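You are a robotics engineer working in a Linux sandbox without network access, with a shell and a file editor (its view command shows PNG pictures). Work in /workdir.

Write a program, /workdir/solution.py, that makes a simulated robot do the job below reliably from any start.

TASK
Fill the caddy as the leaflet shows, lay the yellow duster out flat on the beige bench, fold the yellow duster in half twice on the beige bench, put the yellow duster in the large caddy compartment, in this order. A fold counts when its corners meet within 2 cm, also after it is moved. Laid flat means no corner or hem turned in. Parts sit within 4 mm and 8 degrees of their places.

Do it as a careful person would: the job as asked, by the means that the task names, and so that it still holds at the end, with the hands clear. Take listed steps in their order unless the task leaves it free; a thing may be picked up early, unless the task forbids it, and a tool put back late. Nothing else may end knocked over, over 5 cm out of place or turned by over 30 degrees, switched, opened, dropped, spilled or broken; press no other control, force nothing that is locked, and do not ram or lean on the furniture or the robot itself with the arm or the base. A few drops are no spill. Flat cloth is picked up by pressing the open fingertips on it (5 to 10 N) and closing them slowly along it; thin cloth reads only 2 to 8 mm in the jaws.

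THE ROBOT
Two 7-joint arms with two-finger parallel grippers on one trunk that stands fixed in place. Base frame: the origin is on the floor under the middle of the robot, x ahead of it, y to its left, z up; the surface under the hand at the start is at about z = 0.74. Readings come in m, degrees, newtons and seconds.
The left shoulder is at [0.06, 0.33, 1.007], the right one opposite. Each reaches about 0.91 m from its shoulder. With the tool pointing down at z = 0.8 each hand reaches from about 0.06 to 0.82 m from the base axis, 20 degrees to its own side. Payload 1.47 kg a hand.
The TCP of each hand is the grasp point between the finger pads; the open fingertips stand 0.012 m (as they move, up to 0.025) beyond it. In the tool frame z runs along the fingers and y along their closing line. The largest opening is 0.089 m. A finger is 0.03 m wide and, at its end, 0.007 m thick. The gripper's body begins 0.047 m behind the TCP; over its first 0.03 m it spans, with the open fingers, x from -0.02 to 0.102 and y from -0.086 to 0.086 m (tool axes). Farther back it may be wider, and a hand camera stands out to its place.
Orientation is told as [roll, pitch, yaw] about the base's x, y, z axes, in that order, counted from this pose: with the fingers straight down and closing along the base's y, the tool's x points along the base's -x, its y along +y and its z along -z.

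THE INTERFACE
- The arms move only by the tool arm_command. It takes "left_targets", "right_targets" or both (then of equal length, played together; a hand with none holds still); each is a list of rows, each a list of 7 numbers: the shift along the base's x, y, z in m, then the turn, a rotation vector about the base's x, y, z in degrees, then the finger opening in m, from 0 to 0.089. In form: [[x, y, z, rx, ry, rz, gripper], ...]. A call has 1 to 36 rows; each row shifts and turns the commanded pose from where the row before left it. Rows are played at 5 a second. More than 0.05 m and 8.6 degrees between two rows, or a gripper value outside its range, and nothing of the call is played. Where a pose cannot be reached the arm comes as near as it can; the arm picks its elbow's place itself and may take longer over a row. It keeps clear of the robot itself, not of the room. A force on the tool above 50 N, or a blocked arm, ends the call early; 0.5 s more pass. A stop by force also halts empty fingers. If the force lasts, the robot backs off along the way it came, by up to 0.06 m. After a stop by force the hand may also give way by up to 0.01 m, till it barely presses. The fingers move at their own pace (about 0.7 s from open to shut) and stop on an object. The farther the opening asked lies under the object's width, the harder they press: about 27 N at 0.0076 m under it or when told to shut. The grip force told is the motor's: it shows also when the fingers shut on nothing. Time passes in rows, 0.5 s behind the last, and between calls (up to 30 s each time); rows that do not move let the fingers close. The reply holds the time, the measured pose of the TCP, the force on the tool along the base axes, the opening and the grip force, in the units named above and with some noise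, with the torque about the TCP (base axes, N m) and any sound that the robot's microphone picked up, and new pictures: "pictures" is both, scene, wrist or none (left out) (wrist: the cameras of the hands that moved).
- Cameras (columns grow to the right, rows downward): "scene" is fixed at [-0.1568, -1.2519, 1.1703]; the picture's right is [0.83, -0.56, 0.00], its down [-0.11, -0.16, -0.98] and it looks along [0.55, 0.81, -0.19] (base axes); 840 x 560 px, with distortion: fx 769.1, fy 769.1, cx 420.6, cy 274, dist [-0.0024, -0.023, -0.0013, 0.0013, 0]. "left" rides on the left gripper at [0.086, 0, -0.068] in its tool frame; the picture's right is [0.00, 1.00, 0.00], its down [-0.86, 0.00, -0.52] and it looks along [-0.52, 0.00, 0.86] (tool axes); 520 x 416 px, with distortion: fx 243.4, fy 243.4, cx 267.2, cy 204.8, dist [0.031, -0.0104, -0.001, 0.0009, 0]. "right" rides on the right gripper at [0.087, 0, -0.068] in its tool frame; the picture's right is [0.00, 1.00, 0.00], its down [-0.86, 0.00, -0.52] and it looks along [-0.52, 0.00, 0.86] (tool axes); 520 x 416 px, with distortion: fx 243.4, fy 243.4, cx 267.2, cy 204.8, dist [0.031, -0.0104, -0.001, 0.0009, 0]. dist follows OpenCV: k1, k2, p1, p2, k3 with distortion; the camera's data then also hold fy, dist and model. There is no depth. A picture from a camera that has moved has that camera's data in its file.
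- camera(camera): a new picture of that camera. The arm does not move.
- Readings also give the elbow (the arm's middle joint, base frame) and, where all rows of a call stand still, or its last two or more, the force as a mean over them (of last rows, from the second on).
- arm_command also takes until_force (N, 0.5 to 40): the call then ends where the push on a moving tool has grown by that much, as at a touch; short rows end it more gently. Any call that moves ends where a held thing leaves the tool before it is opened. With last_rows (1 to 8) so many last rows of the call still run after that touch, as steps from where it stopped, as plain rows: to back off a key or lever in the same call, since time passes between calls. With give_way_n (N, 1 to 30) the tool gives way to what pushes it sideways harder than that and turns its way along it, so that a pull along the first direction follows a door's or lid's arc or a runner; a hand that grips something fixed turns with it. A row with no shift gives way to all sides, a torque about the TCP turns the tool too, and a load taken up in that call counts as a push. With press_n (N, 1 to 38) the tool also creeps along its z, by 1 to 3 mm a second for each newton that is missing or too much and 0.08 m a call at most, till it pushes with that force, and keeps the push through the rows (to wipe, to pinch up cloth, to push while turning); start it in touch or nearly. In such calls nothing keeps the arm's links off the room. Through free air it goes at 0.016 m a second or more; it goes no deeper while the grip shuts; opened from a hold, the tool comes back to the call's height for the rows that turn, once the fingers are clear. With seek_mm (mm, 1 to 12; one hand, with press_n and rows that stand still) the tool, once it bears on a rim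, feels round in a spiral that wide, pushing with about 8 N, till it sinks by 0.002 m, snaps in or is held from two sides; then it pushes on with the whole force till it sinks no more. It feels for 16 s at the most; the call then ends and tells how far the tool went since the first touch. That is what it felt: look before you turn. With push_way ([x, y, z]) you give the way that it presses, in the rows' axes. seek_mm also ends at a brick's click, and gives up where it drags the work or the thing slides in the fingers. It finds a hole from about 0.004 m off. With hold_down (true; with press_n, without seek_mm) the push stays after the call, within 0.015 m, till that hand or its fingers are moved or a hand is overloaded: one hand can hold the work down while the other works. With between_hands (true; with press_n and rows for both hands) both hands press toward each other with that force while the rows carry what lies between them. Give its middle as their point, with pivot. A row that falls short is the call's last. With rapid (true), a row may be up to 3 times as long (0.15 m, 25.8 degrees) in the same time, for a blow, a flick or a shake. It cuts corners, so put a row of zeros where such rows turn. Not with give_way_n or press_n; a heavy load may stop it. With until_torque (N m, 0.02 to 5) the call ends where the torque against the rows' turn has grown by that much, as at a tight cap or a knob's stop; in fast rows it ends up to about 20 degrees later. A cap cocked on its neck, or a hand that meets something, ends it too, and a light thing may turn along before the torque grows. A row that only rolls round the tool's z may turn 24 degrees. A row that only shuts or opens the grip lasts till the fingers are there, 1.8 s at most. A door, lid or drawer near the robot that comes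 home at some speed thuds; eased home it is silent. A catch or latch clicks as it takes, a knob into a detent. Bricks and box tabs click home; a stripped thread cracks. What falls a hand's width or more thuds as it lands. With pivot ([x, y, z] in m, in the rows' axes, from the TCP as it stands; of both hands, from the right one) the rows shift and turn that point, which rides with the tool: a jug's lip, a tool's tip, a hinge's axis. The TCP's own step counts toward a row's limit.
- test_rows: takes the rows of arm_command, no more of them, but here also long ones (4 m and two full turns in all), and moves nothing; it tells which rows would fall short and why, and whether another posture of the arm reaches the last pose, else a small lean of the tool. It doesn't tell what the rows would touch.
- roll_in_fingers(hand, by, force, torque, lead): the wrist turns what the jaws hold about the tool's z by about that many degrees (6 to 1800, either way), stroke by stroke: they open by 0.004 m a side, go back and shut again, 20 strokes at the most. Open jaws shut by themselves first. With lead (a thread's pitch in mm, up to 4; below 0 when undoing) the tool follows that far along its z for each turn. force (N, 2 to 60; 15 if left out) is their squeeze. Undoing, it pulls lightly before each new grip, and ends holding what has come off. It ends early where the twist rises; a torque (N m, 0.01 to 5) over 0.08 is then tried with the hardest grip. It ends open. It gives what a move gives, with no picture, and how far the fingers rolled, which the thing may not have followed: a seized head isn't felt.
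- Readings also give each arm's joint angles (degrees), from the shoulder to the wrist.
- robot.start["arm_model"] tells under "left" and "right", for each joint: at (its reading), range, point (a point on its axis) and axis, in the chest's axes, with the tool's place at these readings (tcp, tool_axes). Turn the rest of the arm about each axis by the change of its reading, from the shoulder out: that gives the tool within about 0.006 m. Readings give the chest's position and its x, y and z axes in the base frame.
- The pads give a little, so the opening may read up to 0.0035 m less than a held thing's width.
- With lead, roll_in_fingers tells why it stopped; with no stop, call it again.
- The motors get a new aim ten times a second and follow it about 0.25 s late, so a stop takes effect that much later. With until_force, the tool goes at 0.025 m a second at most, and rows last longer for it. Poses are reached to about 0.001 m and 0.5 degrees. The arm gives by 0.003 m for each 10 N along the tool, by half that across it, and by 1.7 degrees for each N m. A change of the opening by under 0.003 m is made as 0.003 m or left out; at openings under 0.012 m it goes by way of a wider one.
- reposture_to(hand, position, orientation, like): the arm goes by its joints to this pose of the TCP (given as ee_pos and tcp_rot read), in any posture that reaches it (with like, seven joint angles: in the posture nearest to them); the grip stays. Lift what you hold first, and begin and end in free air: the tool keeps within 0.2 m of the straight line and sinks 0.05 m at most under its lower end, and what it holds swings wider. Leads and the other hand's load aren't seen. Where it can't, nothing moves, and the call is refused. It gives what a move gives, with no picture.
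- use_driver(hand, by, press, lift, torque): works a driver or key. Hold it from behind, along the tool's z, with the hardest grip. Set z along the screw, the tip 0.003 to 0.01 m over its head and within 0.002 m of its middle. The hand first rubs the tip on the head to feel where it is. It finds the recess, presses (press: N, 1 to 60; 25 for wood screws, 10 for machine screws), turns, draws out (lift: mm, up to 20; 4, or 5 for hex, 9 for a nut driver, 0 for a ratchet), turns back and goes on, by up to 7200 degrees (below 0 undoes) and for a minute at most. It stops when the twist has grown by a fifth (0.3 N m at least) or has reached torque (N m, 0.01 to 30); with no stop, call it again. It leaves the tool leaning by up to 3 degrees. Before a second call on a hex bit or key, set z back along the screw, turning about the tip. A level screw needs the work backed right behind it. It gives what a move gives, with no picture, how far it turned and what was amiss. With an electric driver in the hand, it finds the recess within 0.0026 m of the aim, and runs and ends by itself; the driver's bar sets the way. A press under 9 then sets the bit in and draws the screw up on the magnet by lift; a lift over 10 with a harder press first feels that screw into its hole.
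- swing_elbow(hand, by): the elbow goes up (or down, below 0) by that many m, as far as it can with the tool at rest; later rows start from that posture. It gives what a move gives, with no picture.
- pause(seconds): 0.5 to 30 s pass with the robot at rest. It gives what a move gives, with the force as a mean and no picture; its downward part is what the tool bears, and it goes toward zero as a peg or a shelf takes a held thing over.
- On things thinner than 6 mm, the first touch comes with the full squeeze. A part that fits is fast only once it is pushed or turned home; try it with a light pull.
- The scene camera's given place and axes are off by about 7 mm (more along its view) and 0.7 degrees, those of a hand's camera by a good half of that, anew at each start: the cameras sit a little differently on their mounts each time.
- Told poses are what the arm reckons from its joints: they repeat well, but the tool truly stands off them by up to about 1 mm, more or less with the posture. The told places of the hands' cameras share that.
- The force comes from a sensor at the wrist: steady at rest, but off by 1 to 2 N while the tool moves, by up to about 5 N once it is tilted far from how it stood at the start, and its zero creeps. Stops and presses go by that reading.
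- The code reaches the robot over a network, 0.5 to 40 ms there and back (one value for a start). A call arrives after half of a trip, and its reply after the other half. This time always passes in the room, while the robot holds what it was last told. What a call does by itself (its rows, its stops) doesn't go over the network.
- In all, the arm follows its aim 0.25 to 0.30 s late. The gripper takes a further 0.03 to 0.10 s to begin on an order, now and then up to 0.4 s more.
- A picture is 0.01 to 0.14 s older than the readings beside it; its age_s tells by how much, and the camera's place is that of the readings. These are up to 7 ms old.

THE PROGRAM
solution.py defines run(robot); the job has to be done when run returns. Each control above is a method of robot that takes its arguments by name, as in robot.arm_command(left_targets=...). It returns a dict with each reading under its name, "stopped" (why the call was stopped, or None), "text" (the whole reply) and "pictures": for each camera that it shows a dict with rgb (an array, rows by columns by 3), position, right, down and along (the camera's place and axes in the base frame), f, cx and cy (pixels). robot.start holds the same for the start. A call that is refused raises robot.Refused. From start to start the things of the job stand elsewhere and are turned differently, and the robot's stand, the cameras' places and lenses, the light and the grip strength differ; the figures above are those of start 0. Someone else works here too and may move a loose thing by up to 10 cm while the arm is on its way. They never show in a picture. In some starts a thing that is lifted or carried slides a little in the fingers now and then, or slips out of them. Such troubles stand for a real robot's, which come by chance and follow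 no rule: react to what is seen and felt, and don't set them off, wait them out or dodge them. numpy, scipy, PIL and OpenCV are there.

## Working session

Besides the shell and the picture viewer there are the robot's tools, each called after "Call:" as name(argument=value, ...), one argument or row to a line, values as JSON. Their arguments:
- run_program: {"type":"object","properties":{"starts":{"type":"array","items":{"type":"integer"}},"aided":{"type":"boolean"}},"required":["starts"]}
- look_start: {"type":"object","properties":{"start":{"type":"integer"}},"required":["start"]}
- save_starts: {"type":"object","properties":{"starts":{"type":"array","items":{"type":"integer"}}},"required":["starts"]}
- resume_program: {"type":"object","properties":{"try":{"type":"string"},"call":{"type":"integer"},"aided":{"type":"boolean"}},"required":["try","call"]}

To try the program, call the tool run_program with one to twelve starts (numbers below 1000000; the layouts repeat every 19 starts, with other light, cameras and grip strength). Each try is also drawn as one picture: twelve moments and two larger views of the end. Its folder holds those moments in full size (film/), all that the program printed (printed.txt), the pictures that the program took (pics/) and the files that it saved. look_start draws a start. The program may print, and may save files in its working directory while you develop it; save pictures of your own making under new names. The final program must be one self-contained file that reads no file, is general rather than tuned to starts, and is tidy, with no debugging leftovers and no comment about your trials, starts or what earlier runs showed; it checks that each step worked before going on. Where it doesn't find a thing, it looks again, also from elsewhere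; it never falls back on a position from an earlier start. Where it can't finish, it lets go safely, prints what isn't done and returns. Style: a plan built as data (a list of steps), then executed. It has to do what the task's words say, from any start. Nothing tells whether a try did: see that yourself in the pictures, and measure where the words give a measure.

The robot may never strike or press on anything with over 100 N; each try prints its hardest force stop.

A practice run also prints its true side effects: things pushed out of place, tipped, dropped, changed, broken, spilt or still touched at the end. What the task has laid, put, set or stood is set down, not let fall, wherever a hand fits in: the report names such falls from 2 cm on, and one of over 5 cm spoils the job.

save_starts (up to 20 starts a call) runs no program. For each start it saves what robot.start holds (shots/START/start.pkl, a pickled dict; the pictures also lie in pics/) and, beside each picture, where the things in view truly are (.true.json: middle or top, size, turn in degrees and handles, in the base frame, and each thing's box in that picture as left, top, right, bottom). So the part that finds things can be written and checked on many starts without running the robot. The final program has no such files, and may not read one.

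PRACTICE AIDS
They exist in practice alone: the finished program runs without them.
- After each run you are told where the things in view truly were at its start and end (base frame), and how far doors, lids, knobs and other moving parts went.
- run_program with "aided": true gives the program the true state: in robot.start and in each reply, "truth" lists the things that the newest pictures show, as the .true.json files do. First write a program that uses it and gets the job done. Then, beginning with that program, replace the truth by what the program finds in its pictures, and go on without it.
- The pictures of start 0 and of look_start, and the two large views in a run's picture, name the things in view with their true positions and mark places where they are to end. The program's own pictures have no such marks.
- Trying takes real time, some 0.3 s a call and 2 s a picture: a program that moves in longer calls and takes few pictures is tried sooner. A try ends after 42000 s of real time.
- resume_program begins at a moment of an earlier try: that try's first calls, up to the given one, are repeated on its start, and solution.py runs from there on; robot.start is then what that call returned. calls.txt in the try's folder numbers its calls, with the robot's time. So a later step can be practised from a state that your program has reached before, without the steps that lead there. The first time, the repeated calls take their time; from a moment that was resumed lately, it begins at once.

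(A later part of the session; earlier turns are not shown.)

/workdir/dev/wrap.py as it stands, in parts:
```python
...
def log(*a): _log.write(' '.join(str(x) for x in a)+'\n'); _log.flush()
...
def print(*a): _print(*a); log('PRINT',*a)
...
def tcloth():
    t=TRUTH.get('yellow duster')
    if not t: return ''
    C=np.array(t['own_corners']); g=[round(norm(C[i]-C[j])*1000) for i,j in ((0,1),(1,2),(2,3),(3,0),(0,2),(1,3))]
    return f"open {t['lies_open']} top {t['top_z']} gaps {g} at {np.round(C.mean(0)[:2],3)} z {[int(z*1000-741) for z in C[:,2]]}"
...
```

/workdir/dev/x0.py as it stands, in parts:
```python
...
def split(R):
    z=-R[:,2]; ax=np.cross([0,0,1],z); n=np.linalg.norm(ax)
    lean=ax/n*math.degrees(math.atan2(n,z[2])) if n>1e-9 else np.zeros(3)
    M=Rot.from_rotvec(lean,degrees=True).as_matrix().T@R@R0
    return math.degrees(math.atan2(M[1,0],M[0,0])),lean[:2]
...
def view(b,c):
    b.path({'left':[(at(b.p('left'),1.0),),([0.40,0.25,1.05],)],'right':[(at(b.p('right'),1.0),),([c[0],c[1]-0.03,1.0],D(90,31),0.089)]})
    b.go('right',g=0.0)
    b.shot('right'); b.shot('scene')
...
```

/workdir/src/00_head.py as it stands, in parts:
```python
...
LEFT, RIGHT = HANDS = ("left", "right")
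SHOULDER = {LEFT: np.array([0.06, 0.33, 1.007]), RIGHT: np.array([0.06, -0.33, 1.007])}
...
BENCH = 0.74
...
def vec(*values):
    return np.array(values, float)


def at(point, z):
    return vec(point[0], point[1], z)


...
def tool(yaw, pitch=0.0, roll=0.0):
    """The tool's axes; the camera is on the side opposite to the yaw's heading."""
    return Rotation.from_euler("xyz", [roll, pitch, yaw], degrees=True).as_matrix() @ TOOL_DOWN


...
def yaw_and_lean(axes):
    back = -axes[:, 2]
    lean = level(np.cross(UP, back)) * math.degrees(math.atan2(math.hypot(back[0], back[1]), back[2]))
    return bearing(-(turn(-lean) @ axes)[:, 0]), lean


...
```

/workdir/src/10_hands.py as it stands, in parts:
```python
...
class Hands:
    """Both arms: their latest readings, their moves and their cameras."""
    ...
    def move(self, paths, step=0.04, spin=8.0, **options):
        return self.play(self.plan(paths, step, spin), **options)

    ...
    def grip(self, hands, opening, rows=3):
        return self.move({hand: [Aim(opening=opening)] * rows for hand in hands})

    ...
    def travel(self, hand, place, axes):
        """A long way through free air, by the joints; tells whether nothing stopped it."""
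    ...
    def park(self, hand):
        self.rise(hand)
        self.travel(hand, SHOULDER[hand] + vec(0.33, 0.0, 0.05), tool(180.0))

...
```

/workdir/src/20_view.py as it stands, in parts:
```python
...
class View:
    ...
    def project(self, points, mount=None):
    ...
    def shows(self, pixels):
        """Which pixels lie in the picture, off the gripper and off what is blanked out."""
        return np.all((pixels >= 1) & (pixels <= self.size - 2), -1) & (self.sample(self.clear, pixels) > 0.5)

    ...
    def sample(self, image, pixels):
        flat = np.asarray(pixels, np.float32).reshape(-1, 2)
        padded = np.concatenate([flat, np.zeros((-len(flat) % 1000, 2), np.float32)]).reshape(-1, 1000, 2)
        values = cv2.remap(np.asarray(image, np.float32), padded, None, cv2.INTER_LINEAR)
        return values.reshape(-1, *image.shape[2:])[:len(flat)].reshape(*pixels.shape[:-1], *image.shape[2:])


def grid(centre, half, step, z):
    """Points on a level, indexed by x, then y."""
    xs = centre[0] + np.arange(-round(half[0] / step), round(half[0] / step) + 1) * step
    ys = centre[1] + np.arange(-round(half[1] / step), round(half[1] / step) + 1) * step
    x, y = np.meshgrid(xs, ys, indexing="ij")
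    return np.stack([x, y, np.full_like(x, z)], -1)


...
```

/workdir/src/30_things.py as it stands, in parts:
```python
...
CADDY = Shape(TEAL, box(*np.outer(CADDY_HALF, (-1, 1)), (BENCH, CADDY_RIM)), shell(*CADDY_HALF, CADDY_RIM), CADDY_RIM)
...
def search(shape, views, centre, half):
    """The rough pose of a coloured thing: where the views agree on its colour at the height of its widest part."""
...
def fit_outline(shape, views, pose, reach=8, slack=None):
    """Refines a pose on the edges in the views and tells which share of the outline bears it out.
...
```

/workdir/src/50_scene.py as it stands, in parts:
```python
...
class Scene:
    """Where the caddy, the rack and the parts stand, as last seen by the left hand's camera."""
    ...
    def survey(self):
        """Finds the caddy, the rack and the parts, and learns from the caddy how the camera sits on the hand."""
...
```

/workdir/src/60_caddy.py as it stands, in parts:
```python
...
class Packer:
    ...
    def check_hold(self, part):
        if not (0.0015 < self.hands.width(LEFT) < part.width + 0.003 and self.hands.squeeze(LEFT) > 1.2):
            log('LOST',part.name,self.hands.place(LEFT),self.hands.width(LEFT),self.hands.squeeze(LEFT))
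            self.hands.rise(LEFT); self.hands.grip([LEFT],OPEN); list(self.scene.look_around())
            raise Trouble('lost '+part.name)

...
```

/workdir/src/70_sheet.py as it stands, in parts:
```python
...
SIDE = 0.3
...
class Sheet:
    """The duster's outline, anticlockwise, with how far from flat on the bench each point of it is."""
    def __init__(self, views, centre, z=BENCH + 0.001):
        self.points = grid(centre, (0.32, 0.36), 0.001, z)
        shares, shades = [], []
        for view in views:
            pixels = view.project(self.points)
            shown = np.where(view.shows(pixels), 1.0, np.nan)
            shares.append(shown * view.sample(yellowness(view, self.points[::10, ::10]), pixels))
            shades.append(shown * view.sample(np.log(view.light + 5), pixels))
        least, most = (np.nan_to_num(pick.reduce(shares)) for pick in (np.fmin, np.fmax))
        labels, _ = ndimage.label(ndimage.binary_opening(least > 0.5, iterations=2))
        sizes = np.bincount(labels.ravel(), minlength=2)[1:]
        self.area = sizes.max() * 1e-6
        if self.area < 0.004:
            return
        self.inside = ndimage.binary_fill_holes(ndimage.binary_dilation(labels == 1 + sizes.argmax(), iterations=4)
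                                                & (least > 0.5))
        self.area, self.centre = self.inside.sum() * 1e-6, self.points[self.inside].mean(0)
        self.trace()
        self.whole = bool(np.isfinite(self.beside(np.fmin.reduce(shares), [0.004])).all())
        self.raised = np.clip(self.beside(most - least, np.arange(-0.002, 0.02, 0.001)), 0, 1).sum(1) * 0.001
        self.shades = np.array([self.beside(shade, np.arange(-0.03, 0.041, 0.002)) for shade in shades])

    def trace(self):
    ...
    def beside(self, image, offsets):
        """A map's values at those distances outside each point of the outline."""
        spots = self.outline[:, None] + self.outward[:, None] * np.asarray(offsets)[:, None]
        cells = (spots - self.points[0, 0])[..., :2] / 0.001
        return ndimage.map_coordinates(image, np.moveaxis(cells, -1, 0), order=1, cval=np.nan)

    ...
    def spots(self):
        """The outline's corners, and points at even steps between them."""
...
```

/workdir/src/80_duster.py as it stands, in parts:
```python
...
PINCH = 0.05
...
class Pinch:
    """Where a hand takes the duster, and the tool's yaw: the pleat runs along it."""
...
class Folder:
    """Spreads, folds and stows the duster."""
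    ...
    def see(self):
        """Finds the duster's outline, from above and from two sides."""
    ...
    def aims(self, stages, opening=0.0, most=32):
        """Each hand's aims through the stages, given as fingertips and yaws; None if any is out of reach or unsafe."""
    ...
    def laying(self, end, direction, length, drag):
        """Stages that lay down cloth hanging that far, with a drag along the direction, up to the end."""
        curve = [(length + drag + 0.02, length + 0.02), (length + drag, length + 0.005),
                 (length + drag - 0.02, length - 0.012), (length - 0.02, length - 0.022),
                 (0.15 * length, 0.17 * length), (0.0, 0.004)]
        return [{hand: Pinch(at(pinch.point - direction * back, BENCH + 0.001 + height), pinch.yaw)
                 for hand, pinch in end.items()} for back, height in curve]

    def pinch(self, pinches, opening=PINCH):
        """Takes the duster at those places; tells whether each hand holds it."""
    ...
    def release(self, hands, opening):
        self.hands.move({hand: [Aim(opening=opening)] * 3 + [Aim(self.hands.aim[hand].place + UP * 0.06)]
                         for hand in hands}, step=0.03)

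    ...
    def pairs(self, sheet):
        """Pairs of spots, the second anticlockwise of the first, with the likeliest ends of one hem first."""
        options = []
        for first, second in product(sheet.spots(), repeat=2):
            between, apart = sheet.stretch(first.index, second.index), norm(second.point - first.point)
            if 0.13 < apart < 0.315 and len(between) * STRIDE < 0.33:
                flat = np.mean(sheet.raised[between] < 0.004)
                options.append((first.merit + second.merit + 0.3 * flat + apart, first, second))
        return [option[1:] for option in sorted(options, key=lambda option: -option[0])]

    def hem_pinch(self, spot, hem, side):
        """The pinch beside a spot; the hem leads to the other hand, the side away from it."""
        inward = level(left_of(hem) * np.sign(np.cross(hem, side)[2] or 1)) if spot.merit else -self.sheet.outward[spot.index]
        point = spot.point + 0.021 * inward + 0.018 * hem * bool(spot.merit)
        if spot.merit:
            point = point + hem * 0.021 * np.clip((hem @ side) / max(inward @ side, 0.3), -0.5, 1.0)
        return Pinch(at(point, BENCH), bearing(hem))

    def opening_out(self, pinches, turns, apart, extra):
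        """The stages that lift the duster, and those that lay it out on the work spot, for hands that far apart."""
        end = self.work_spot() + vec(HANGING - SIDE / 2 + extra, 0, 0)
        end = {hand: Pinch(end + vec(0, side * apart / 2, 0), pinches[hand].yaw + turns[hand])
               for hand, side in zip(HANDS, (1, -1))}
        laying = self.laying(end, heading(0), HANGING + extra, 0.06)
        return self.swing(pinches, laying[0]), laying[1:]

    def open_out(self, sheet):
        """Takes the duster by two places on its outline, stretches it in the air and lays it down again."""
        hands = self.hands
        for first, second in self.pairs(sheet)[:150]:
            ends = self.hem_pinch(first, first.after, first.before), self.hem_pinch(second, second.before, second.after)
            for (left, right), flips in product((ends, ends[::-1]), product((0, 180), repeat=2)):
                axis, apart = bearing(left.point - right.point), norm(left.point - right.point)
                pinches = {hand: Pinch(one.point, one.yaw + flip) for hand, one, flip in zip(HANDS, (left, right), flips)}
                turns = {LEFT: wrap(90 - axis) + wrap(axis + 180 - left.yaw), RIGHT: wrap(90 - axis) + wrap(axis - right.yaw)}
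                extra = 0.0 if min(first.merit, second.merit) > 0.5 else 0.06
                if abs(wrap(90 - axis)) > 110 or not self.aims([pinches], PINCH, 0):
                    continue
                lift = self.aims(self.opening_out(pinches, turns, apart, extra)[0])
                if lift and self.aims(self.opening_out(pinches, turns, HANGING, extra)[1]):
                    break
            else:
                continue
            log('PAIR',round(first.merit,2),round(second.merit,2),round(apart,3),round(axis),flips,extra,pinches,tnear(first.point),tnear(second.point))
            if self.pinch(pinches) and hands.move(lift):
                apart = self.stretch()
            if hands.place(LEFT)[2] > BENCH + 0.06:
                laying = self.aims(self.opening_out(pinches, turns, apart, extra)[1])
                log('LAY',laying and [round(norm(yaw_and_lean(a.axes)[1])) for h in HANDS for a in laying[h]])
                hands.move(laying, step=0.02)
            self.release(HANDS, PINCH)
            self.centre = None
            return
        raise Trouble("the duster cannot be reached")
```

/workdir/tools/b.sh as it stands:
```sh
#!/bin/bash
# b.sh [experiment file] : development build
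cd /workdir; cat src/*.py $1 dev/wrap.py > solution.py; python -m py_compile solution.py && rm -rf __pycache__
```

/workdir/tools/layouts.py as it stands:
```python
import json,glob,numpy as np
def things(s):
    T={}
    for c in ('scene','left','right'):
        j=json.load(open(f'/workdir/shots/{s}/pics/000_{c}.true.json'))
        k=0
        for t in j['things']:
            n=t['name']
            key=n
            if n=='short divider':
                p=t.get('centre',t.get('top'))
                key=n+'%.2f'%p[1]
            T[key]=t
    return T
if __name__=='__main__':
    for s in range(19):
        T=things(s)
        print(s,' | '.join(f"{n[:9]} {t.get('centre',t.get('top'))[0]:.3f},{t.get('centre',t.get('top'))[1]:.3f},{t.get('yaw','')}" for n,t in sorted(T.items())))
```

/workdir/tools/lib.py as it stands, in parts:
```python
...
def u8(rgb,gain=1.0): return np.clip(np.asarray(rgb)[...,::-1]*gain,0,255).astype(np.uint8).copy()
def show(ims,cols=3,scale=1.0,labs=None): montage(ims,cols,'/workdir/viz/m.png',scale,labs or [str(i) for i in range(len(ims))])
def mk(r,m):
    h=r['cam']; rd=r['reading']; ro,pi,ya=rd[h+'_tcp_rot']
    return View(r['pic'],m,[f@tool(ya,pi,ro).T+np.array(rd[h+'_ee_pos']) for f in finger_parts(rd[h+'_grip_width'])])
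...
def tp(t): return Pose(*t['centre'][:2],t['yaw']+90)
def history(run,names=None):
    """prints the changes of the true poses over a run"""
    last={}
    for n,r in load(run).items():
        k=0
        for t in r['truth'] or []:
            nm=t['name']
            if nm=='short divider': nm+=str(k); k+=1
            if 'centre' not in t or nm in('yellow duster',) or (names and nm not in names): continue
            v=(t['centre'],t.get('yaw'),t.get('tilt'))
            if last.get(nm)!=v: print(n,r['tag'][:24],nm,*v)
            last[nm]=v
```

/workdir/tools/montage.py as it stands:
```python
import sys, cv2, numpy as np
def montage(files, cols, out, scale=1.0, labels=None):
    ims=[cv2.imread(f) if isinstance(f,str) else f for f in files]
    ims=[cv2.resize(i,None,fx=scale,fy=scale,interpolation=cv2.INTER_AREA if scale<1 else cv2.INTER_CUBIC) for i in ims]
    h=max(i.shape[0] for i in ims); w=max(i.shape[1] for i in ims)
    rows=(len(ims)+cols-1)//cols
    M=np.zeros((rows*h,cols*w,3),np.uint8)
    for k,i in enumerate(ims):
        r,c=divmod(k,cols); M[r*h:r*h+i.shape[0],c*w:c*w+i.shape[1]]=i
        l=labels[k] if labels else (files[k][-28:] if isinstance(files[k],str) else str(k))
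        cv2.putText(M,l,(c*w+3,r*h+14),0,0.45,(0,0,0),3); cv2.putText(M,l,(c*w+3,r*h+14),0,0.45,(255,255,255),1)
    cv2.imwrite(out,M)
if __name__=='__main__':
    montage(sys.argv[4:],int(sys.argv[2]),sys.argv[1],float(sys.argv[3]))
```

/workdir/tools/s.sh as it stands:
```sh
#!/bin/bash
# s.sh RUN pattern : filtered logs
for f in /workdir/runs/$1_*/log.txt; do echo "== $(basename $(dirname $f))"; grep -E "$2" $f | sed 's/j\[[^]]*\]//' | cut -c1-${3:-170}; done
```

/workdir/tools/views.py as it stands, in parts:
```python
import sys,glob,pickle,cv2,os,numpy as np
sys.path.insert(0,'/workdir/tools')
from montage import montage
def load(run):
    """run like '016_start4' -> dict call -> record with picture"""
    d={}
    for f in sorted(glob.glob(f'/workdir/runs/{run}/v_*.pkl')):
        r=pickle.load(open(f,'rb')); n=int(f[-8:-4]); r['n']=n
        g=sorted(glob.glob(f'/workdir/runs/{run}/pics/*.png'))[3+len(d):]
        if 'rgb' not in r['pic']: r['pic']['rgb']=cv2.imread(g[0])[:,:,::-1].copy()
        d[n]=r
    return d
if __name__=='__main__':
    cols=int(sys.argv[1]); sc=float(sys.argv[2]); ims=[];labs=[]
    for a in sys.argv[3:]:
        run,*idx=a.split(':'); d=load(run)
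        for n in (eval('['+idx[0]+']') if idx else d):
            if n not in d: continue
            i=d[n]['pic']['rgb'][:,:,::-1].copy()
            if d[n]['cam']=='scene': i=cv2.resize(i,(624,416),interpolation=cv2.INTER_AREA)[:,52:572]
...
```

```bash
cd /workdir && tools/s.sh 024 '^(SEE|PAIR|PINCH|STRETCH|LAY|PRINT)|stopped|reach' 200 | grep -v "^LAY \[0, 0, 0, 0, 0, 0, 0, 0, 0, 0\]"; cat > tools/cloth.py <<'E'
exec(open('/workdir/tools/lib.py').read())
import re
def draw(sh,views,truth=None,half=0.21,step=0.0015):
    g=grid(sh.centre,(half,half),step,0.741)[::-1,::-1]
    v=views[0]; im=u8(v.sample(v.rgb,v.project(g)))
    P=lambda p:(int(round((g[0,0,1]-p[1])/step)),int(round((g[0,0,0]-p[0])/step)))
    for p,r in zip(sh.outline+sh.outward*0.004,sh.raised): cv2.circle(im,P(p),0,(255,0,0) if r<0.003 else (0,255,0) if r<0.006 else (0,0,255),-1)
    for s in sh.spots():
        if s.merit>0.15: cv2.circle(im,P(s.point),3,(0,0,0),1); cv2.putText(im,f"{s.merit:.2f}",P(s.point),0,0.4,(0,0,0),1)
    for c in truth if truth is not None else []: cv2.drawMarker(im,P(c),(255,0,255),cv2.MARKER_CROSS,9)
    return im
def mount_of(run):
    m=re.search(r'MOUNT \[(.*)\]',open(f'/workdir/runs/{run}/log.txt').read())
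    if m: return np.array(m.group(1).replace(',',' ').split(),float)
    d=[r for r in load(run).values() if 'survey' in r['tag'] or 'look_around' in r['tag']]; m=np.zeros(6)
    vs=[mk(r,m) for r in d]; c=[t for r in d for t in r['truth'] if t['name']=='caddy'][0]
    fit_outline(CADDY,vs,tp(c),14,(0.004,0.4)); return m
def sheets(run):
    """groups of successive left views taken by see()"""
    d=load(run); m=mount_of(run); groups=[]; last=-9
    for n,r in d.items():
        if 'see' in r['tag'].split('<'):
            if n-last>4: groups.append([])
            groups[-1].append(r); last=n
    for g in groups:
        t=[t for r in g for t in r['truth'] or [] if t['name']=='yellow duster']; t=t[-1] if t else None
        vs=[mk(r,m) for r in g]
        c=t['centre'] if t else Sheet(vs[:1],vs[0].eye).centre
        yield g[0]['n'],Sheet(vs,c),vs,t
if __name__=='__main__':
    ims=[];labs=[]
    for run in sys.argv[2:]:
        run,*idx=run.split(':')
        for k,(n,sh,vs,t) in enumerate(sheets(run)):
            if idx and k not in eval('['+idx[0]+']'): continue
            ims.append(draw(sh,vs,t and t['own_corners'])); labs.append(f"{run.split('start')[1]} #{n} {sh.area/0.09:.2f}")
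    show(ims,int(sys.argv[1]),1.0,labs)
E
python tools/cloth.py 5 024_start3 024_start5 024_start7 024_start11 024_start15
```

```text
== 024_start1
SEE 0.108 True 0.0191 open 0.4 top 0.792 gaps [93, 254, 233, 155, 254, 236] at [ 0.474 -0.057] z [0, 4, 0, 0]
PRINT TROUBLE the duster cannot be reached
== 024_start11
SEE 0.341 True 0.0299 open 0.37 top 0.792 gaps [88, 242, 171, 90, 217, 169] at [ 0.53  -0.033] z [1, 2, 0, 11]
PAIR 0.38 0.15 0.164 69 (0, 0) 0.06 {'left': (0.479,0.027,-117), 'right': (0.419,-0.126,90)} c3:35 c2:17
PINCH [0.004, 0.0076]
  #41 70s/108 stretch<open_out l:[0.309 0.1043 1.1083] [ 0.  0.1 -90.1] F[ 0. -1.4 -0.4] T[-0.05 -0.01 0. ] w0.0036  r:[ 0.3093 -0.1178 1.1102] [ 0. -0.1 89.9] F[-0.2 2. -0.2] T[-0.06 -0.03 0. ] w0.00
STRETCH 0.2184 [ 0.01 -0.07 -0.68] [0.12 0.21 0.08]
SEE 0.746 True 0.0199 open 0.75 top 0.765 gaps [279, 264, 272, 189, 391, 314] at [ 0.603 -0.006] z [10, 1, 0, 2]
PAIR 0.56 0.66 0.246 88 (0, 0) 0.0 {'left': (0.516,0.128,-100), 'right': (0.509,-0.118,78)} c0:3 c1:1
PINCH [0.004, 0.004]
  #65 126s/211 stretch<open_out l:[0.308 0.122 1.0486] [ -0.4  0.2 -89.9] F[-0.1 -1.4 -0.7] T[ 0.  -0.02 0. ] w0.0028  r:[ 0.3082 -0.1358 1.0475] [ 0.5 0. 89.8] F[-0.1 1.2 -0.2] T[ 0.06 -0.01 -0.01] w
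STRETCH 0.2538 [-0.26 -0.35 -0.52] [-0.12  0.27 -0.25]
SEE 1.011 True 0.0052 open 0.99 top 0.749 gaps [295, 306, 299, 299, 425, 423] at [ 0.545 -0.008] z [0, 3, 0, 0]
PAIR 0.78 0.53 0.259 91 (0, 0) 0.0 {'left': (0.671,0.127,-89), 'right': (0.676,-0.132,92)} c1:3 c0:5
PINCH [0.004, 0.002]
  #89 181s/307 stretch<open_out l:[0.308 0.1287 1.0476] [ -0.3  0. -89.8] F[-0.2 -1. -0.4] T[-0.04 -0.03 0. ] w0.0036  r:[ 0.3099 -0.1421 1.047 ] [ 0.2 -0.1 90. ] F[-0.3 1.3 -0.5] T[-0.01 -0.05 0.02] 
STRETCH 0.2676 [-0.33 -0.28 -0.34] [-0.57  0.66 -0.21]
SEE 0.956 True 0.0068 open 0.94 top 0.759 gaps [289, 302, 302, 268, 406, 414] at [ 0.556 -0.005] z [0, 3, 0, 0]
PAIR 0.66 0.69 0.264 -178 (180, 0) 0.0 {'left': (0.426,-0.136,180), 'right': (0.690,-0.127,-165)} c2:1 c1:4
PINCH [0.0028, 0.0032]
  #113 237s/411 stretch<open_out l:[0.3086 0.1319 1.048 ] [ 0.2 -0.3 89.9] F[ 0.1 -1. -0.3] T[0.  0.03 0.01] w0.0028  r:[ 0.3103 -0.1444 1.0475] [ 0.2 0. 89.7] F[-0.5 1.3 0.1] T[-0.04 -0.08 -0.01] w0.
STRETCH 0.2725 [-0.06 -0.26 -0.26] [-0.7   0.63  0.02]
SEE 1.023 True 0.0049 open 1.0 top 0.755 gaps [294, 299, 303, 300, 431, 414] at [ 0.55  -0.013] z [0, 14, 6, 0]
== 024_start15
SEE 0.357 True 0.0336 open 0.38 top 0.805 gaps [97, 238, 245, 129, 244, 218] at [ 0.501 -0.026] z [4, 0, 0, 0]
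PAIR 0.51 0.33 0.192 85 (0, 0) 0.06 {'left': (0.434,0.052,-141), 'right': (0.419,-0.139,104)} c3:2 c2:3
PINCH [0.0032, 0.0043]
  #41 72s/105 stretch<open_out l:[0.3083 0.118 1.1093] [ -0.6 -0.3 -89.6] F[ 0.1 -1.9 -0.5] T[ 0.01 0.03 -0.03] w0.0024  r:[ 0.3079 -0.1355 1.1086] [ 0.4 0.2 90.2] F[-0.2 1.6 -0.1] T[ 0.04 -0.04 0.02]
STRETCH 0.2503 [-0.06 -0.72 -0.5 ] [-0.11  0.66 -0.23]
SEE 0.793 True 0.0092 open 0.78 top 0.763 gaps [305, 212, 277, 176, 380, 313] at [ 0.594 -0.003] z [0, 2, 4, 1]
PAIR 0.77 0.66 0.268 86 (0, 0) 0.0 {'left': (0.530,0.147,-99), 'right': (0.509,-0.119,87)} c0:1 c1:2
PINCH [0.0027, 0.0035]
  #65 131s/212 stretch<open_out l:[0.307 0.1291 1.0484] [ -0.3  0. -90.1] F[ 0. -2. -0.8] T[-0.04 -0.01 0. ] w0.0027  r:[ 0.3091 -0.1458 1.049 ] [ 0.4 -0.1 89.9] F[-0.3 2.1 0. ] T[ 0.02 -0.09 -0.02] w
STRETCH 0.2719 [-0.26 -0.31 -0.73] [-0.38  0.12 -0.06]
SEE 1.029 True 0.0049 open 1.0 top 0.753 gaps [304, 297, 300, 302, 429, 422] at [ 0.55  -0.014] z [0, 12, 0, 0]
PAIR 0.68 0.69 0.264 3 (0, 180) 0.0 {'left': (0.681,0.122,178), 'right': (0.417,0.109,-177)} c0:2 c3:3
PINCH [0.0024, 0.0027]
  #89 183s/301 stretch<open_out l:[0.3075 0.1282 1.0471] [ -0.4 -0.7 -90. ] F[ 0.5 -2.1 -0.7] T[-0.03 0.09 -0.03] w0.0024  r:[ 0.3064 -0.1455 1.0485] [ -0.2 -0.3 -89.9] F[-0.1 1.9 0.1] T[ 0.07 -0.02 -
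STRETCH 0.2712 [ 0.23 -0.31 -0.86] [-0.23  0.52 -0.07]
SEE 0.882 True 0.0058 open 0.86 top 0.759 gaps [244, 303, 233, 272, 388, 358] at [ 0.525 -0.014] z [3, 7, 0, 2]
PAIR 0.56 0.74 0.267 94 (0, 0) 0.0 {'left': (0.420,0.107,-92), 'right': (0.437,-0.160,95)} c1:3 c2:1
PINCH [0.0043, 0.0024]
  #113 238s/405 stretch<open_out l:[0.3078 0.1272 1.049 ] [ -0.5 -0.1 -90.1] F[ 0.2 -1.5 -0.6] T[-0.09 0.03 -0.01] w0.0024  r:[ 0.3083 -0.1449 1.0503] [ 0.6 0.2 89.9] F[-0.6 2.  0. ] T[-0.03 -0.11 0.0
STRETCH 0.27 [ 0.43  0.38 -0.75] [-0.51  0.45  0.  ]
SEE 1.007 True 0.0169 open 0.98 top 0.766 gaps [281, 279, 302, 297, 426, 391] at [ 0.548 -0.008] z [0, 25, 3, 0]
== 024_start3
SEE 0.349 True 0.0273 open 0.37 top 0.793 gaps [104, 225, 136, 124, 180, 221] at [0.49 0.11] z [0, 0, 0, 0]
PAIR 0.63 0.16 0.152 66 (0, 0) 0.06 {'left': (0.437,0.165,-138), 'right': (0.374,0.027,79)} c3:1 c2:56
PINCH [0.004, 0.0124]
  #43 73s/103 stretch<open_out l:[0.3082 0.1034 1.1097] [ -0.3 -0.1 -89.8] F[-0.1 -1.7 -0.1] T[-0.04 0.  0. ] w0.0027  r:[ 0.3078 -0.1038 1.1088] [ 0.6 0.4 89.9] F[ 0.  1.7 -0.5] T[ 0.03 -0.01 0.01] w
STRETCH 0.2029 [-0.52 -0.14 -0.16] [-0.13  0.18 -0.46]
SEE 0.96 True 0.0264 open 0.91 top 0.773 gaps [297, 216, 241, 304, 319, 408] at [ 0.589 -0.012] z [16, 0, 32, 5]
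PAIR 0.35 0.67 0.26 93 (0, 0) 0.06 {'left': (0.473,0.104,-96), 'right': (0.488,-0.156,97)} c0:2 c1:3
PINCH [0.0032, 0.0032]
  #67 129s/204 stretch<open_out l:[0.3082 0.1417 1.1092] [ -0.2 -0.3 -90.3] F[-0.4 -1.7 -0.3] T[-0.05 -0.07 -0.01] w0.0021  r:[ 0.3085 -0.1416 1.1093] [ 0.1 -0.2 89.9] F[ 0.1 1.7 -0.4] T[0.03 0.01 0. 
STRETCH 0.279 [-0.34 -0.15 -0.59] [ 0.18  0.17 -0.39]
SEE 0.956 True 0.0037 open 0.93 top 0.749 gaps [298, 264, 304, 268, 407, 396] at [ 0.624 -0.01 ] z [0, 8, 0, 0]
PAIR 0.67 0.72 0.271 91 (0, 0) 0.0 {'left': (0.491,0.121,-85), 'right': (0.498,-0.150,90)} c3:18 c2:18
PINCH [0.004, 0.004]
  #91 183s/288 stretch<open_out l:[0.3073 0.135 1.0486] [ -0.5 -0.2 -90.3] F[-0.8 -3.5 -0.4] T[-0.11 -0.16 0.02] w0.004  r:[ 0.3071 -0.1355 1.0481] [ 0.5 -0.2 90.3] F[ 0.1 3.6 -0.4] T[0.06 0.01 0. ] w
STRETCH 0.2681 [-0.74 -1.9  -0.31] [ 0.14  1.38 -0.25]
SEE 0.829 True 0.0032 open 0.82 top 0.759 gaps [299, 237, 290, 243, 385, 376] at [ 0.544 -0.009] z [0, 0, 2, 2]
PAIR 0.58 0.64 0.266 93 (0, 0) 0.0 {'left': (0.437,0.123,-87), 'right': (0.453,-0.143,97)} c0:2 c1:1
PINCH [0.0027, 0.0023]
  #115 238s/395 stretch<open_out l:[0.3092 0.1374 1.0501] [ 0.  0.1 -90. ] F[-0.4 -1.9 -0.3] T[-0.03 -0.08 0. ] w0.0027  r:[ 0.3078 -0.1385 1.0494] [ 0.3 -0.1 89.8] F[ 0.  1.8 -0.2] T[ 0.05 -0.02 0.02
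STRETCH 0.271 [-0.4  -0.4  -0.05] [-0.04  0.22 -0.13]
SEE 0.966 True 0.0037 open 0.95 top 0.755 gaps [302, 258, 298, 266, 403, 394] at [ 0.564 -0.003] z [2, 14, 0, 0]
== 024_start5
SEE 0.384 True 0.0268 open 0.4 top 0.792 gaps [105, 248, 190, 113, 235, 203] at [0.668 0.01 ] z [0, 0, 0, 0]
PAIR 0.65 0.25 0.156 52 (0, 0) 0.06 {'left': (0.630,0.077,-176), 'right': (0.535,-0.046,76)} c3:2 c2:13
PINCH [0.0092, 0.0036]
  #43 71s/102 stretch<open_out l:[0.3868 0.1012 1.1065] [ -0.3 -0.4 -90.3] F[-0.1 -1.7 -0.2] T[-0.05 -0.03 0. ] w0.0036  r:[ 0.3881 -0.1015 1.1081] [ 0.3 0.2 89.9] F[-0.1 1.9 -0.2] T[-0.01 -0.02 -0.03
STRETCH 0.1987 [ 0.06 -0.46 -0.2 ] [ 0.08  0.6  -0.09]
LAY [0, 0, 0, 4, 16, 0, 0, 0, 4, 16]
SEE 0.756 True 0.0155 open 0.74 top 0.778 gaps [304, 201, 245, 185, 350, 317] at [0.679 0.01 ] z [0, 3, 2, 15]
PAIR 0.86 0.67 0.267 84 (0, 0) 0.0 {'left': (0.619,0.155,-101), 'right': (0.589,-0.110,85)} c0:1 c1:3
PINCH [0.0028, 0.0036]
  #67 128s/213 stretch<open_out l:[0.3864 0.1374 1.0479] [ -0.6  0. -90. ] F[ 0. -2. -0.2] T[0. 0. 0.] w0.0028  r:[ 0.3865 -0.1371 1.0482] [ 0.7 0.1 90.1] F[-0.1 2.2 -0.5] T[ 0.  -0.03 -0.02] w0.0025 
STRETCH 0.2713 [-0.03 -0.42 -0.36] [ 0.09  0.73 -0.35]
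SEE 1.011 True 0.0076 open 0.99 top 0.756 gaps [302, 287, 283, 301, 424, 406] at [ 0.626 -0.006] z [0, 15, 8, 0]
PAIR 0.42 0.55 0.256 90 (180, 0) 0.06 {'left': (0.501,0.119,98), 'right': (0.501,-0.138,93)} c3:4 c2:3
PINCH [0.0048, 0.0028]
  #91 181s/305 stretch<open_out l:[0.3866 0.1334 1.1084] [ 0.7 -0.3 89.7] F[ 0. -1.7 -0.7] T[-0.04 -0.03 0.04] w0.0025  r:[ 0.3888 -0.1332 1.1078] [ 0.1 0.2 90.1] F[-0.1 1.8 -0.3] T[-0.01 -0.01 0. ] w
STRETCH 0.2637 [-0.04 -0.49 -0.33] [ 0.01  0.7  -0.4 ]
LAY [0, 0, 0, 4, 12, 0, 0, 0, 4, 12]
SEE 0.791 True 0.0054 open 0.77 top 0.761 gaps [306, 204, 283, 170, 374, 320] at [0.68 0.01] z [0, 0, 7, 1]
PAIR 0.45 0.61 0.272 83 (0, 0) 0.06 {'left': (0.608,0.161,-98), 'right': (0.574,-0.109,88)} c0:16 c1:19
PINCH [0.0048, 0.0036]
  #115 235s/412 stretch<open_out l:[0.3866 0.1366 1.1071] [ -0.3  0.2 -90.1] F[ 0.1 -2.5 -0.3] T[-0.06 0.  -0.03] w0.0036  r:[ 0.3861 -0.1382 1.1087] [ 0.5 0.1 90.1] F[ 0.4 2.9 -0.6] T[0.  0.06 0. ] w
STRETCH 0.2713 [ 0.11 -0.6  -0.44] [ 0.39  0.8  -0.51]
LAY [0, 0, 0, 4, 12, 0, 0, 0, 4, 12]
SEE 0.874 True 0.0148 open 0.84 top 0.757 gaps [296, 219, 289, 204, 382, 338] at [0.678 0.003] z [9, 2, 0, 0]
== 024_start7
SEE 0.402 True 0.0406 open 0.42 top 0.797 gaps [99, 238, 165, 140, 230, 215] at [ 0.565 -0.089] z [1, 0, 0, 0]
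PAIR 0.67 0.44 0.174 84 (0, 0) 0.06 {'left': (0.496,-0.048,-128), 'right': (0.479,-0.222,102)} c3:1 c2:56
PINCH [0.0036, 0.004]
  #43 72s/113 stretch<open_out l:[0.3382 0.1019 1.1084] [ -0.2 -0.2 -90. ] F[-0.2 -1.2 0.1] T[-0.01 -0.04 0.01] w0.0032  r:[ 0.3389 -0.11  1.1089] [ 0. -0.3 90.1] F[ 0.  1.2 -0.5] T[0.01 0.  0.02] w0.
STRETCH 0.2074 [-0.04 -0.22 -0.13] [-0.46  0.43 -0.52]
LAY [0, 0, 0, 0, 4, 0, 0, 0, 0, 4]
SEE 0.824 True 0.0273 open 0.8 top 0.768 gaps [263, 203, 207, 228, 315, 319] at [0.611 0.007] z [0, 27, 12, 2]
PAIR 0.0 0.79 0.219 -5 (0, 180) 0.06 {'left': (0.736,0.097,173), 'right': (0.517,0.116,179)} c3:14 c0:2
  #63 112s/179 travel<pinch<open_out r:[0.503 0.1007 0.9581] [ 0.  0.1 179.3] F[-0.4 0.2 -0.1] T[-0.02 -0.06 -0.01] w0.05  right hand out of reach, approached as far as the arm can: row 12 (row 12: th
PINCH [0.0086, 0.0032]
  #67 127s/227 stretch<open_out l:[0.3383 0.1115 1.1078] [ 0.  -0.3 -89.9] F[-0.2 -0.8 -0.2] T[ 0.03 -0.04 0. ] w0.0083  r:[ 0.3371 -0.1211 1.1076] [ 0.1 -0.5 -89.9] F[-0.3 1. -0.4] T[-0.06 -0.04 -0.0
STRETCH 0.228 [-0.15 -0.37 -0.21] [-0.4   0.51 -0.28]
LAY [0, 0, 0, 0, 4, 0, 0, 0, 0, 4]
SEE 0.868 True 0.013 open 0.85 top 0.762 gaps [297, 236, 236, 230, 335, 370] at [ 0.645 -0.018] z [0, 0, 0, 11]
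PAIR 0.23 0.57 0.216 87 (0, 0) 0.06 {'left': (0.515,0.107,-106), 'right': (0.503,-0.109,94)} c2:50 c1:1
PINCH [0.0036, 0.0032]
  #91 182s/336 stretch<open_out l:[0.3378 0.106 1.1083] [ -0.5 -0.1 -90.1] F[ 0.1 -2.8 -0.2] T[ 0.03 -0.02 -0.03] w0.0036  r:[ 0.3399 -0.116  1.1088] [-0.1 -0.2 90.2] F[-0.5 3.1 -0.3] T[-0.05 -0.06 0.
STRETCH 0.2183 [-0.15 -0.77  0.01] [-0.66  0.89 -0.38]
LAY [0, 0, 0, 0, 4, 0, 0, 0, 0, 4]
SEE 0.865 True 0.0264 open 0.83 top 0.78 gaps [256, 239, 190, 262, 292, 368] at [0.638 0.003] z [0, 14, 23, 39]
PAIR 0.0 0.59 0.24 84 (0, 0) 0.06 {'left': (0.551,0.144,-91), 'right': (0.526,-0.094,84)} c3:8 c0:17
PINCH [0.0029, 0.0036]
  #115 238s/447 stretch<open_out l:[0.3369 0.1131 1.1085] [ -0.4 -0.2 -90.4] F[-0.1 -3.9 0.2] T[-0.02 -0.03 0.01] w0.0029  r:[ 0.3369 -0.1246 1.1088] [ 0.3 0.3 90.1] F[-1.  4.1 -0.3] T[ 0.04 -0.15 -0.
STRETCH 0.2361 [-0.11 -2.42 -0.08] [-0.49  2.76 -0.44]
LAY [0, 0, 0, 0, 4, 0, 0, 0, 0, 4]
SEE 0.704 True 0.0235 open 0.7 top 0.771 gaps [116, 270, 179, 253, 349, 239] at [0.654 0.   ] z [6, 1, 11, 28]
```

View /workdir/viz/m.png

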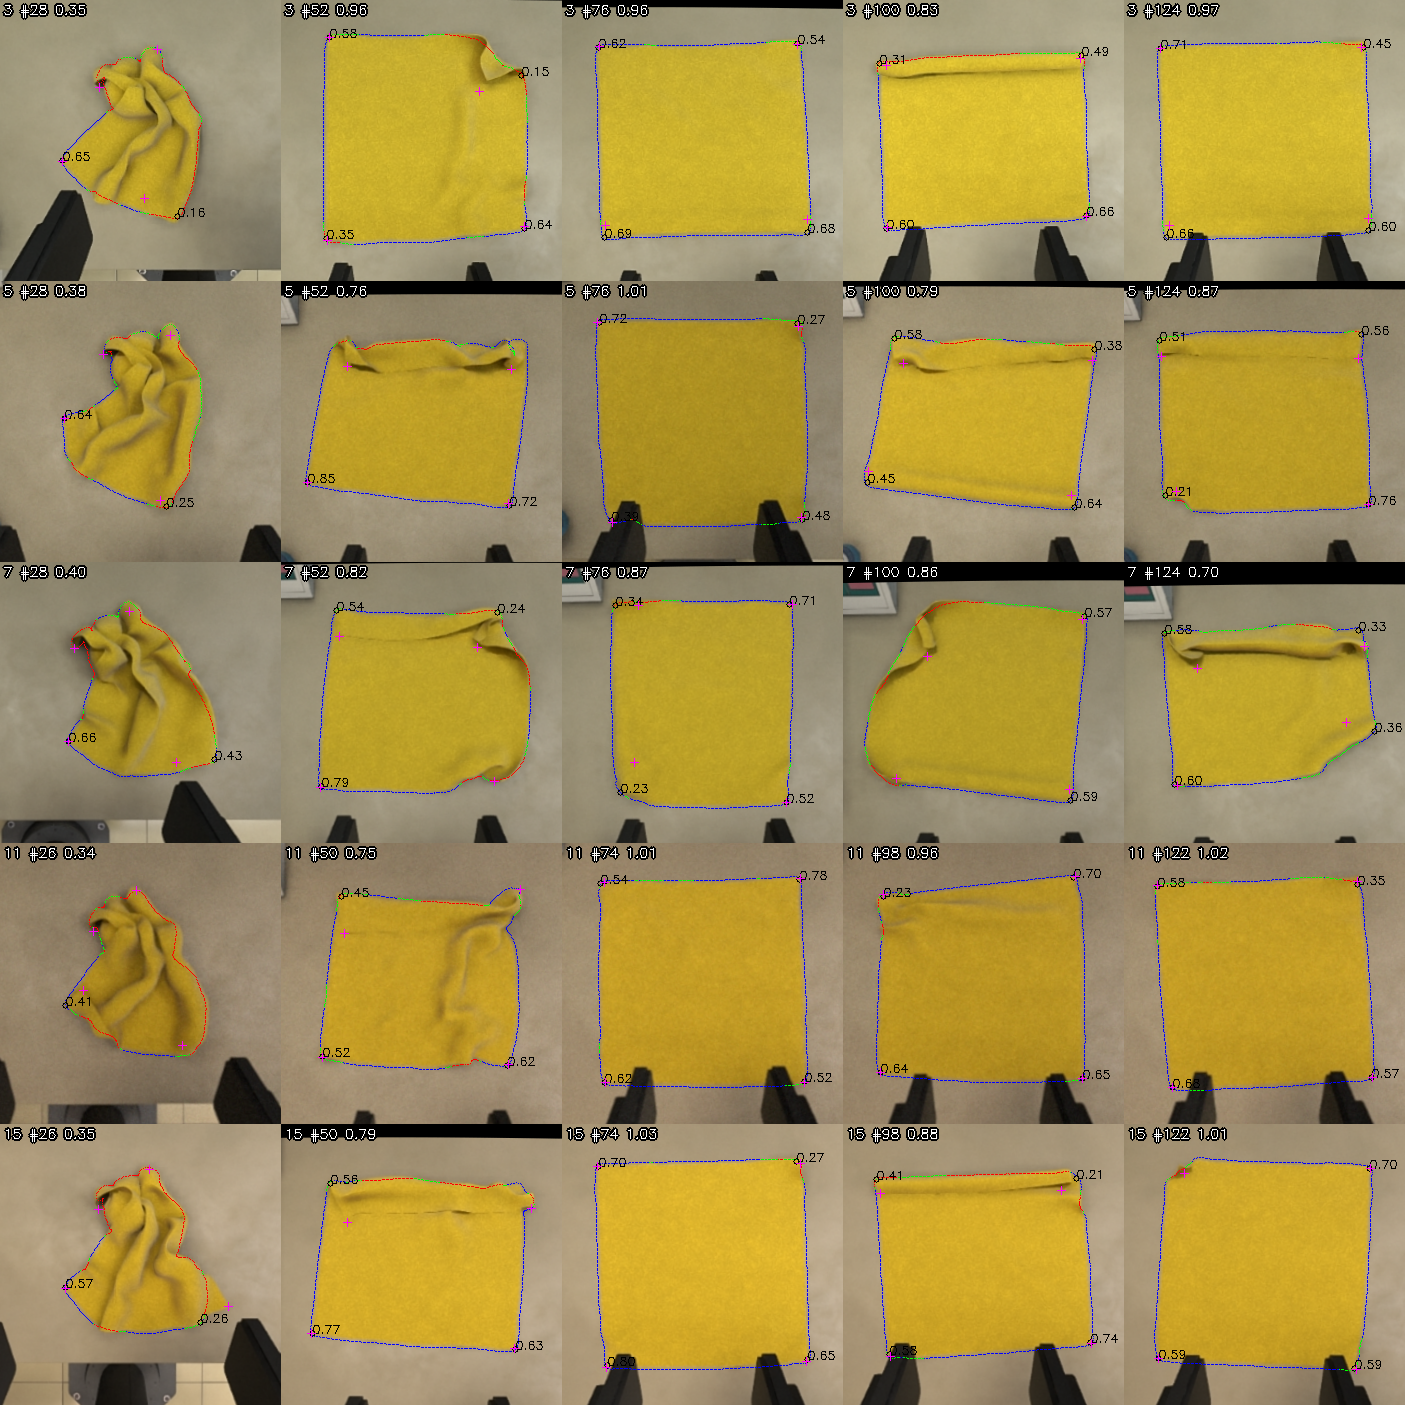

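```bash
cd /workdir && python tools/views.py 4 0.7 024_start1:*range(24,40) 024_start15:*range(26,37) 2>/dev/null || python tools/views.py 4 0.7 '024_start1:*range(24,40)' '024_start15:*range(26,37)'; grep -E "#6[0-4] " runs/024_start7/log.txt | cut -c1-420
```

```text
bash: syntax error near unexpected token `('
bash: `cd /workdir && python tools/views.py 4 0.7 024_start1:*range(24,40) 024_start15:*range(26,37) 2>/dev/null || python tools/views.py 4 0.7 '024_start1:*range(24,40)' '024_start15:*range(26,37)'; grep -E "#6[0-4] " runs/024_start7/log.txt | cut -c1-420'
```

```bash
cd /workdir && python tools/views.py 4 0.7 '024_start1:*range(24,40)' '024_start15:*range(26,37)'; grep -E "#6[0-4] " runs/024_start7/log.txt | cut -c1-520
```

```text
  #60 105s/173 wait<look_from<see l:[ 0.5244 -0.0056 1.0721] [ 0.1 -0.1 -5.2] F[ 0.  0. -0.1] T[0.01 0.  0.01] w0.05 j[32, 20, 5, 74, -2, 86, -148]
  #61 camera left look_from<see
  #62 109s/177 travel<pinch<open_out l:[0.7435 0.0978 0.9532] [ 1.8  7.7 173.7] F[-0.2 -0.2 -0.3] T[ 0.03 -0.03 0. ] w0.05 j[18, 52, 0, 44, 0, 76, 12]
  #63 112s/179 travel<pinch<open_out r:[0.503 0.1007 0.9581] [ 0.  0.1 179.3] F[-0.4 0.2 -0.1] T[-0.02 -0.06 -0.01] w0.05 j[27, 32, 24, 77, -13, 73, 52] right hand out of reach, approached as far as the arm can: row 12 (row 12: the arm would meet the other arm; short by 0.017 m and 0.0 degrees)
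  #64 115s/182 pinch<open_out l:[0.7362 0.0972 0.7675] [ -0.2  0. 173.5] F[-0.1 -0.2 -0.2] T[ 0.03 -0.01 0.01] w0.05 j[9, 71, 27, 42, -27, 72, 21] r:[0.5169 0.1152 0.7661] [ 0.1 -0.1 178.8] F[-0.3 0.5 -0.2] T[-0.08 -0.05 -0.01] w0.05 j[30, 48, 19, 82, -18, 52, 56]
```

View /workdir/viz/m.png

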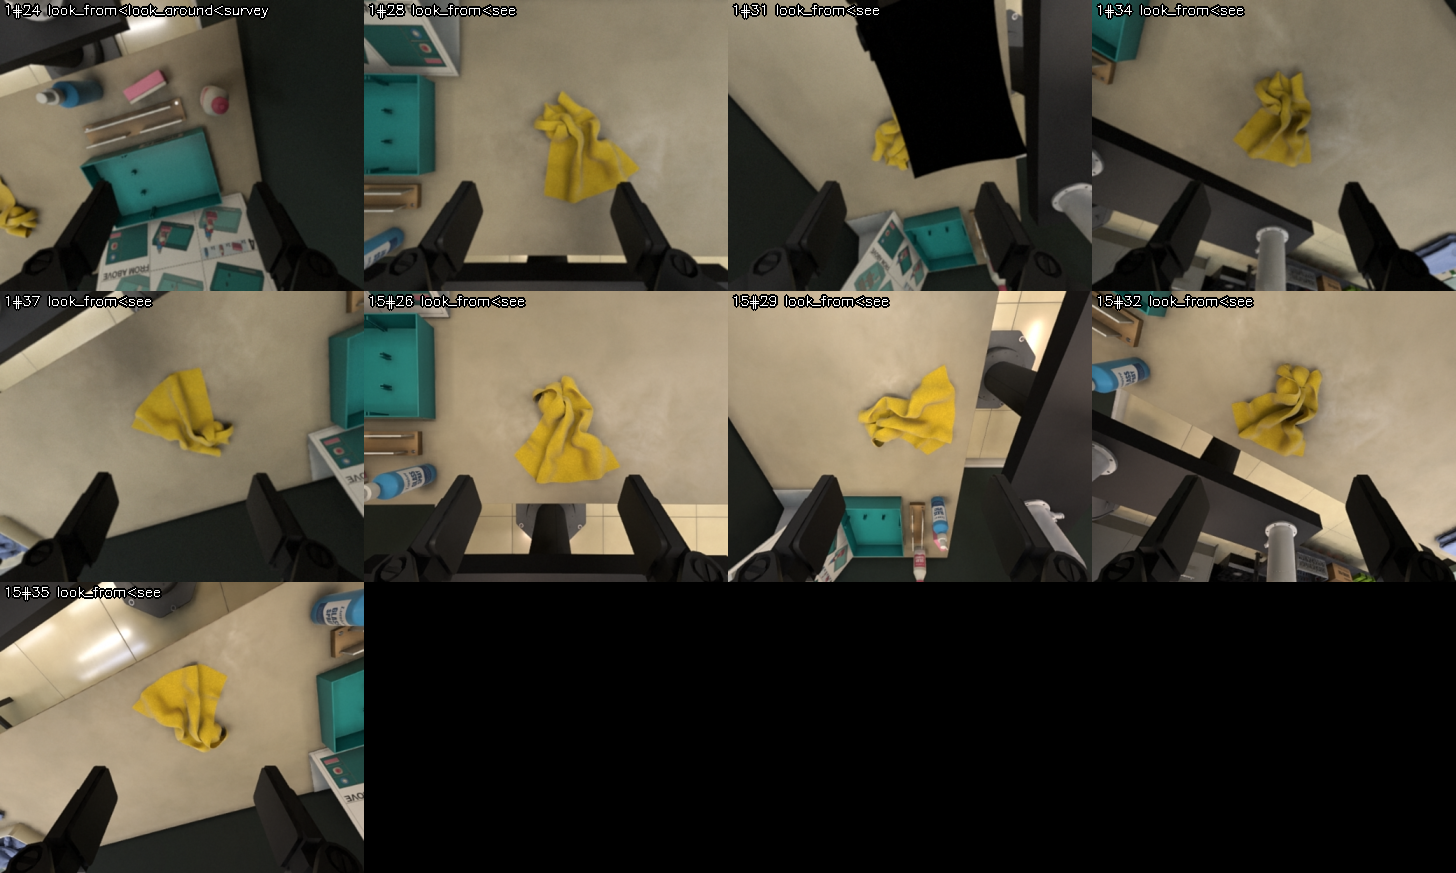

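```bash
cd /workdir && python - <<'E'
import re
p='src/10_hands.py'; s=open(p).read()
s=s.replace("self.travel(hand, SHOULDER[hand] + vec(0.33, 0.0, 0.05), tool(180.0))",
"self.travel(hand, SHOULDER[hand] + vec(0.33, -0.2 * (hand == RIGHT), 0.05), tool(180.0))")
open(p,'w').write(s)
p='src/70_sheet.py'; s=open(p).read()
s=s.replace("shown = np.where(view.shows(pixels), 1.0, np.nan)","shown = np.where(view.shows(pixels) & (view.sample(view.light, pixels) > 25), 1.0, np.nan)")
s=s.replace("""        self.shades = np.array([self.beside(shade, np.arange(-0.03, 0.041, 0.002)) for shade in shades])
""","").replace("""            shades.append(shown * view.sample(np.log(view.light + 5), pixels))
""","").replace("shares, shades = [], []","shares = []")
open(p,'w').write(s)
p='src/80_duster.py'; s=open(p).read()
s=s.replace("""        curve = [(length + drag + 0.02, length + 0.02), (length + drag, length + 0.005),
                 (length + drag - 0.02, length - 0.012), (length - 0.02, length - 0.022),
                 (0.15 * length, 0.17 * length), (0.0, 0.004)]""",
"""        curve = [(length + drag + 0.04, length + 0.025), (length + drag - 0.02, length - 0.008),
                 (length - 0.03, length - 0.03), (0.15 * length, 0.17 * length), (0.0, 0.004)]""")
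s=s.replace("options.append((first.merit + second.merit + 0.3 * flat + apart, first, second))",
"options.append((first.merit + second.merit + 0.3 * flat + apart - first.point[0] - second.point[0], first, second))")
s=s.replace("point = spot.point + 0.021 * inward +","point = spot.point + (self.g / 2 - 0.004) * inward +")
s=s.replace("def opening_out(self, pinches, turns, apart, extra):","def opening_out(self, pinches, turns, apart):")
s=s.replace("HANGING - SIDE / 2 + extra","HANGING - SIDE / 2").replace("HANGING + extra, 0.06)","0.293 - self.g / 2, 0.06)")
s=s.replace("                extra = 0.0 if min(first.merit, second.merit) > 0.5 else 0.06\n","").replace(", apart, extra)",", apart)").replace("HANGING, extra)","HANGING)").replace("flips,extra,","flips,")
s=s.replace("if self.pinch(pinches) and","if self.pinch(pinches, self.g) and")
s=s.replace("""            self.release(HANDS, PINCH)
""","""            if self.sweep:
                ends = {hand: Pinch(at(hands.aim[hand].place, BENCH + self.sweep), yaw_and_lean(hands.aim[hand].axes)[0]) for hand in HANDS}
                hands.grip(HANDS, 0.06)
                stages = [{hand: Pinch(one.point + vec(ahead, 0, up), one.yaw) for hand, one in ends.items()} for ahead, up in ((0, 0), (0.075, 0), (0.075, 0.06))]
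                hands.move(self.aims(stages, 0.06), step=0.012)
            else:
                self.release(HANDS, PINCH)
""")
open(p,'w').write(s)
E
cat > dev/e.py <<'E'
def run(robot):
    H=Hands(robot); S=Scene(H); F=Folder(H,S)
    H.park(RIGHT)
    S.survey(); S.edge=S.rack.x-0.1315; log('MOUNT',H.mount[LEFT].tolist())
    V=[(0.05,0.004),(0.04,0.004),(0.04,0)]; k0=round(S.caddy.y*20+S.edge*20)
    try:
        for k in range(6):
            sh=F.see()
            F.g,F.sweep=V[(k+k0)%3]; log('VAR',F.g,F.sweep)
            F.open_out(sh)
        F.see()
    except Trouble as e: print('TROUBLE',e); return
E
tools/b.sh dev/e.py && echo ok
```

```text
ok
```

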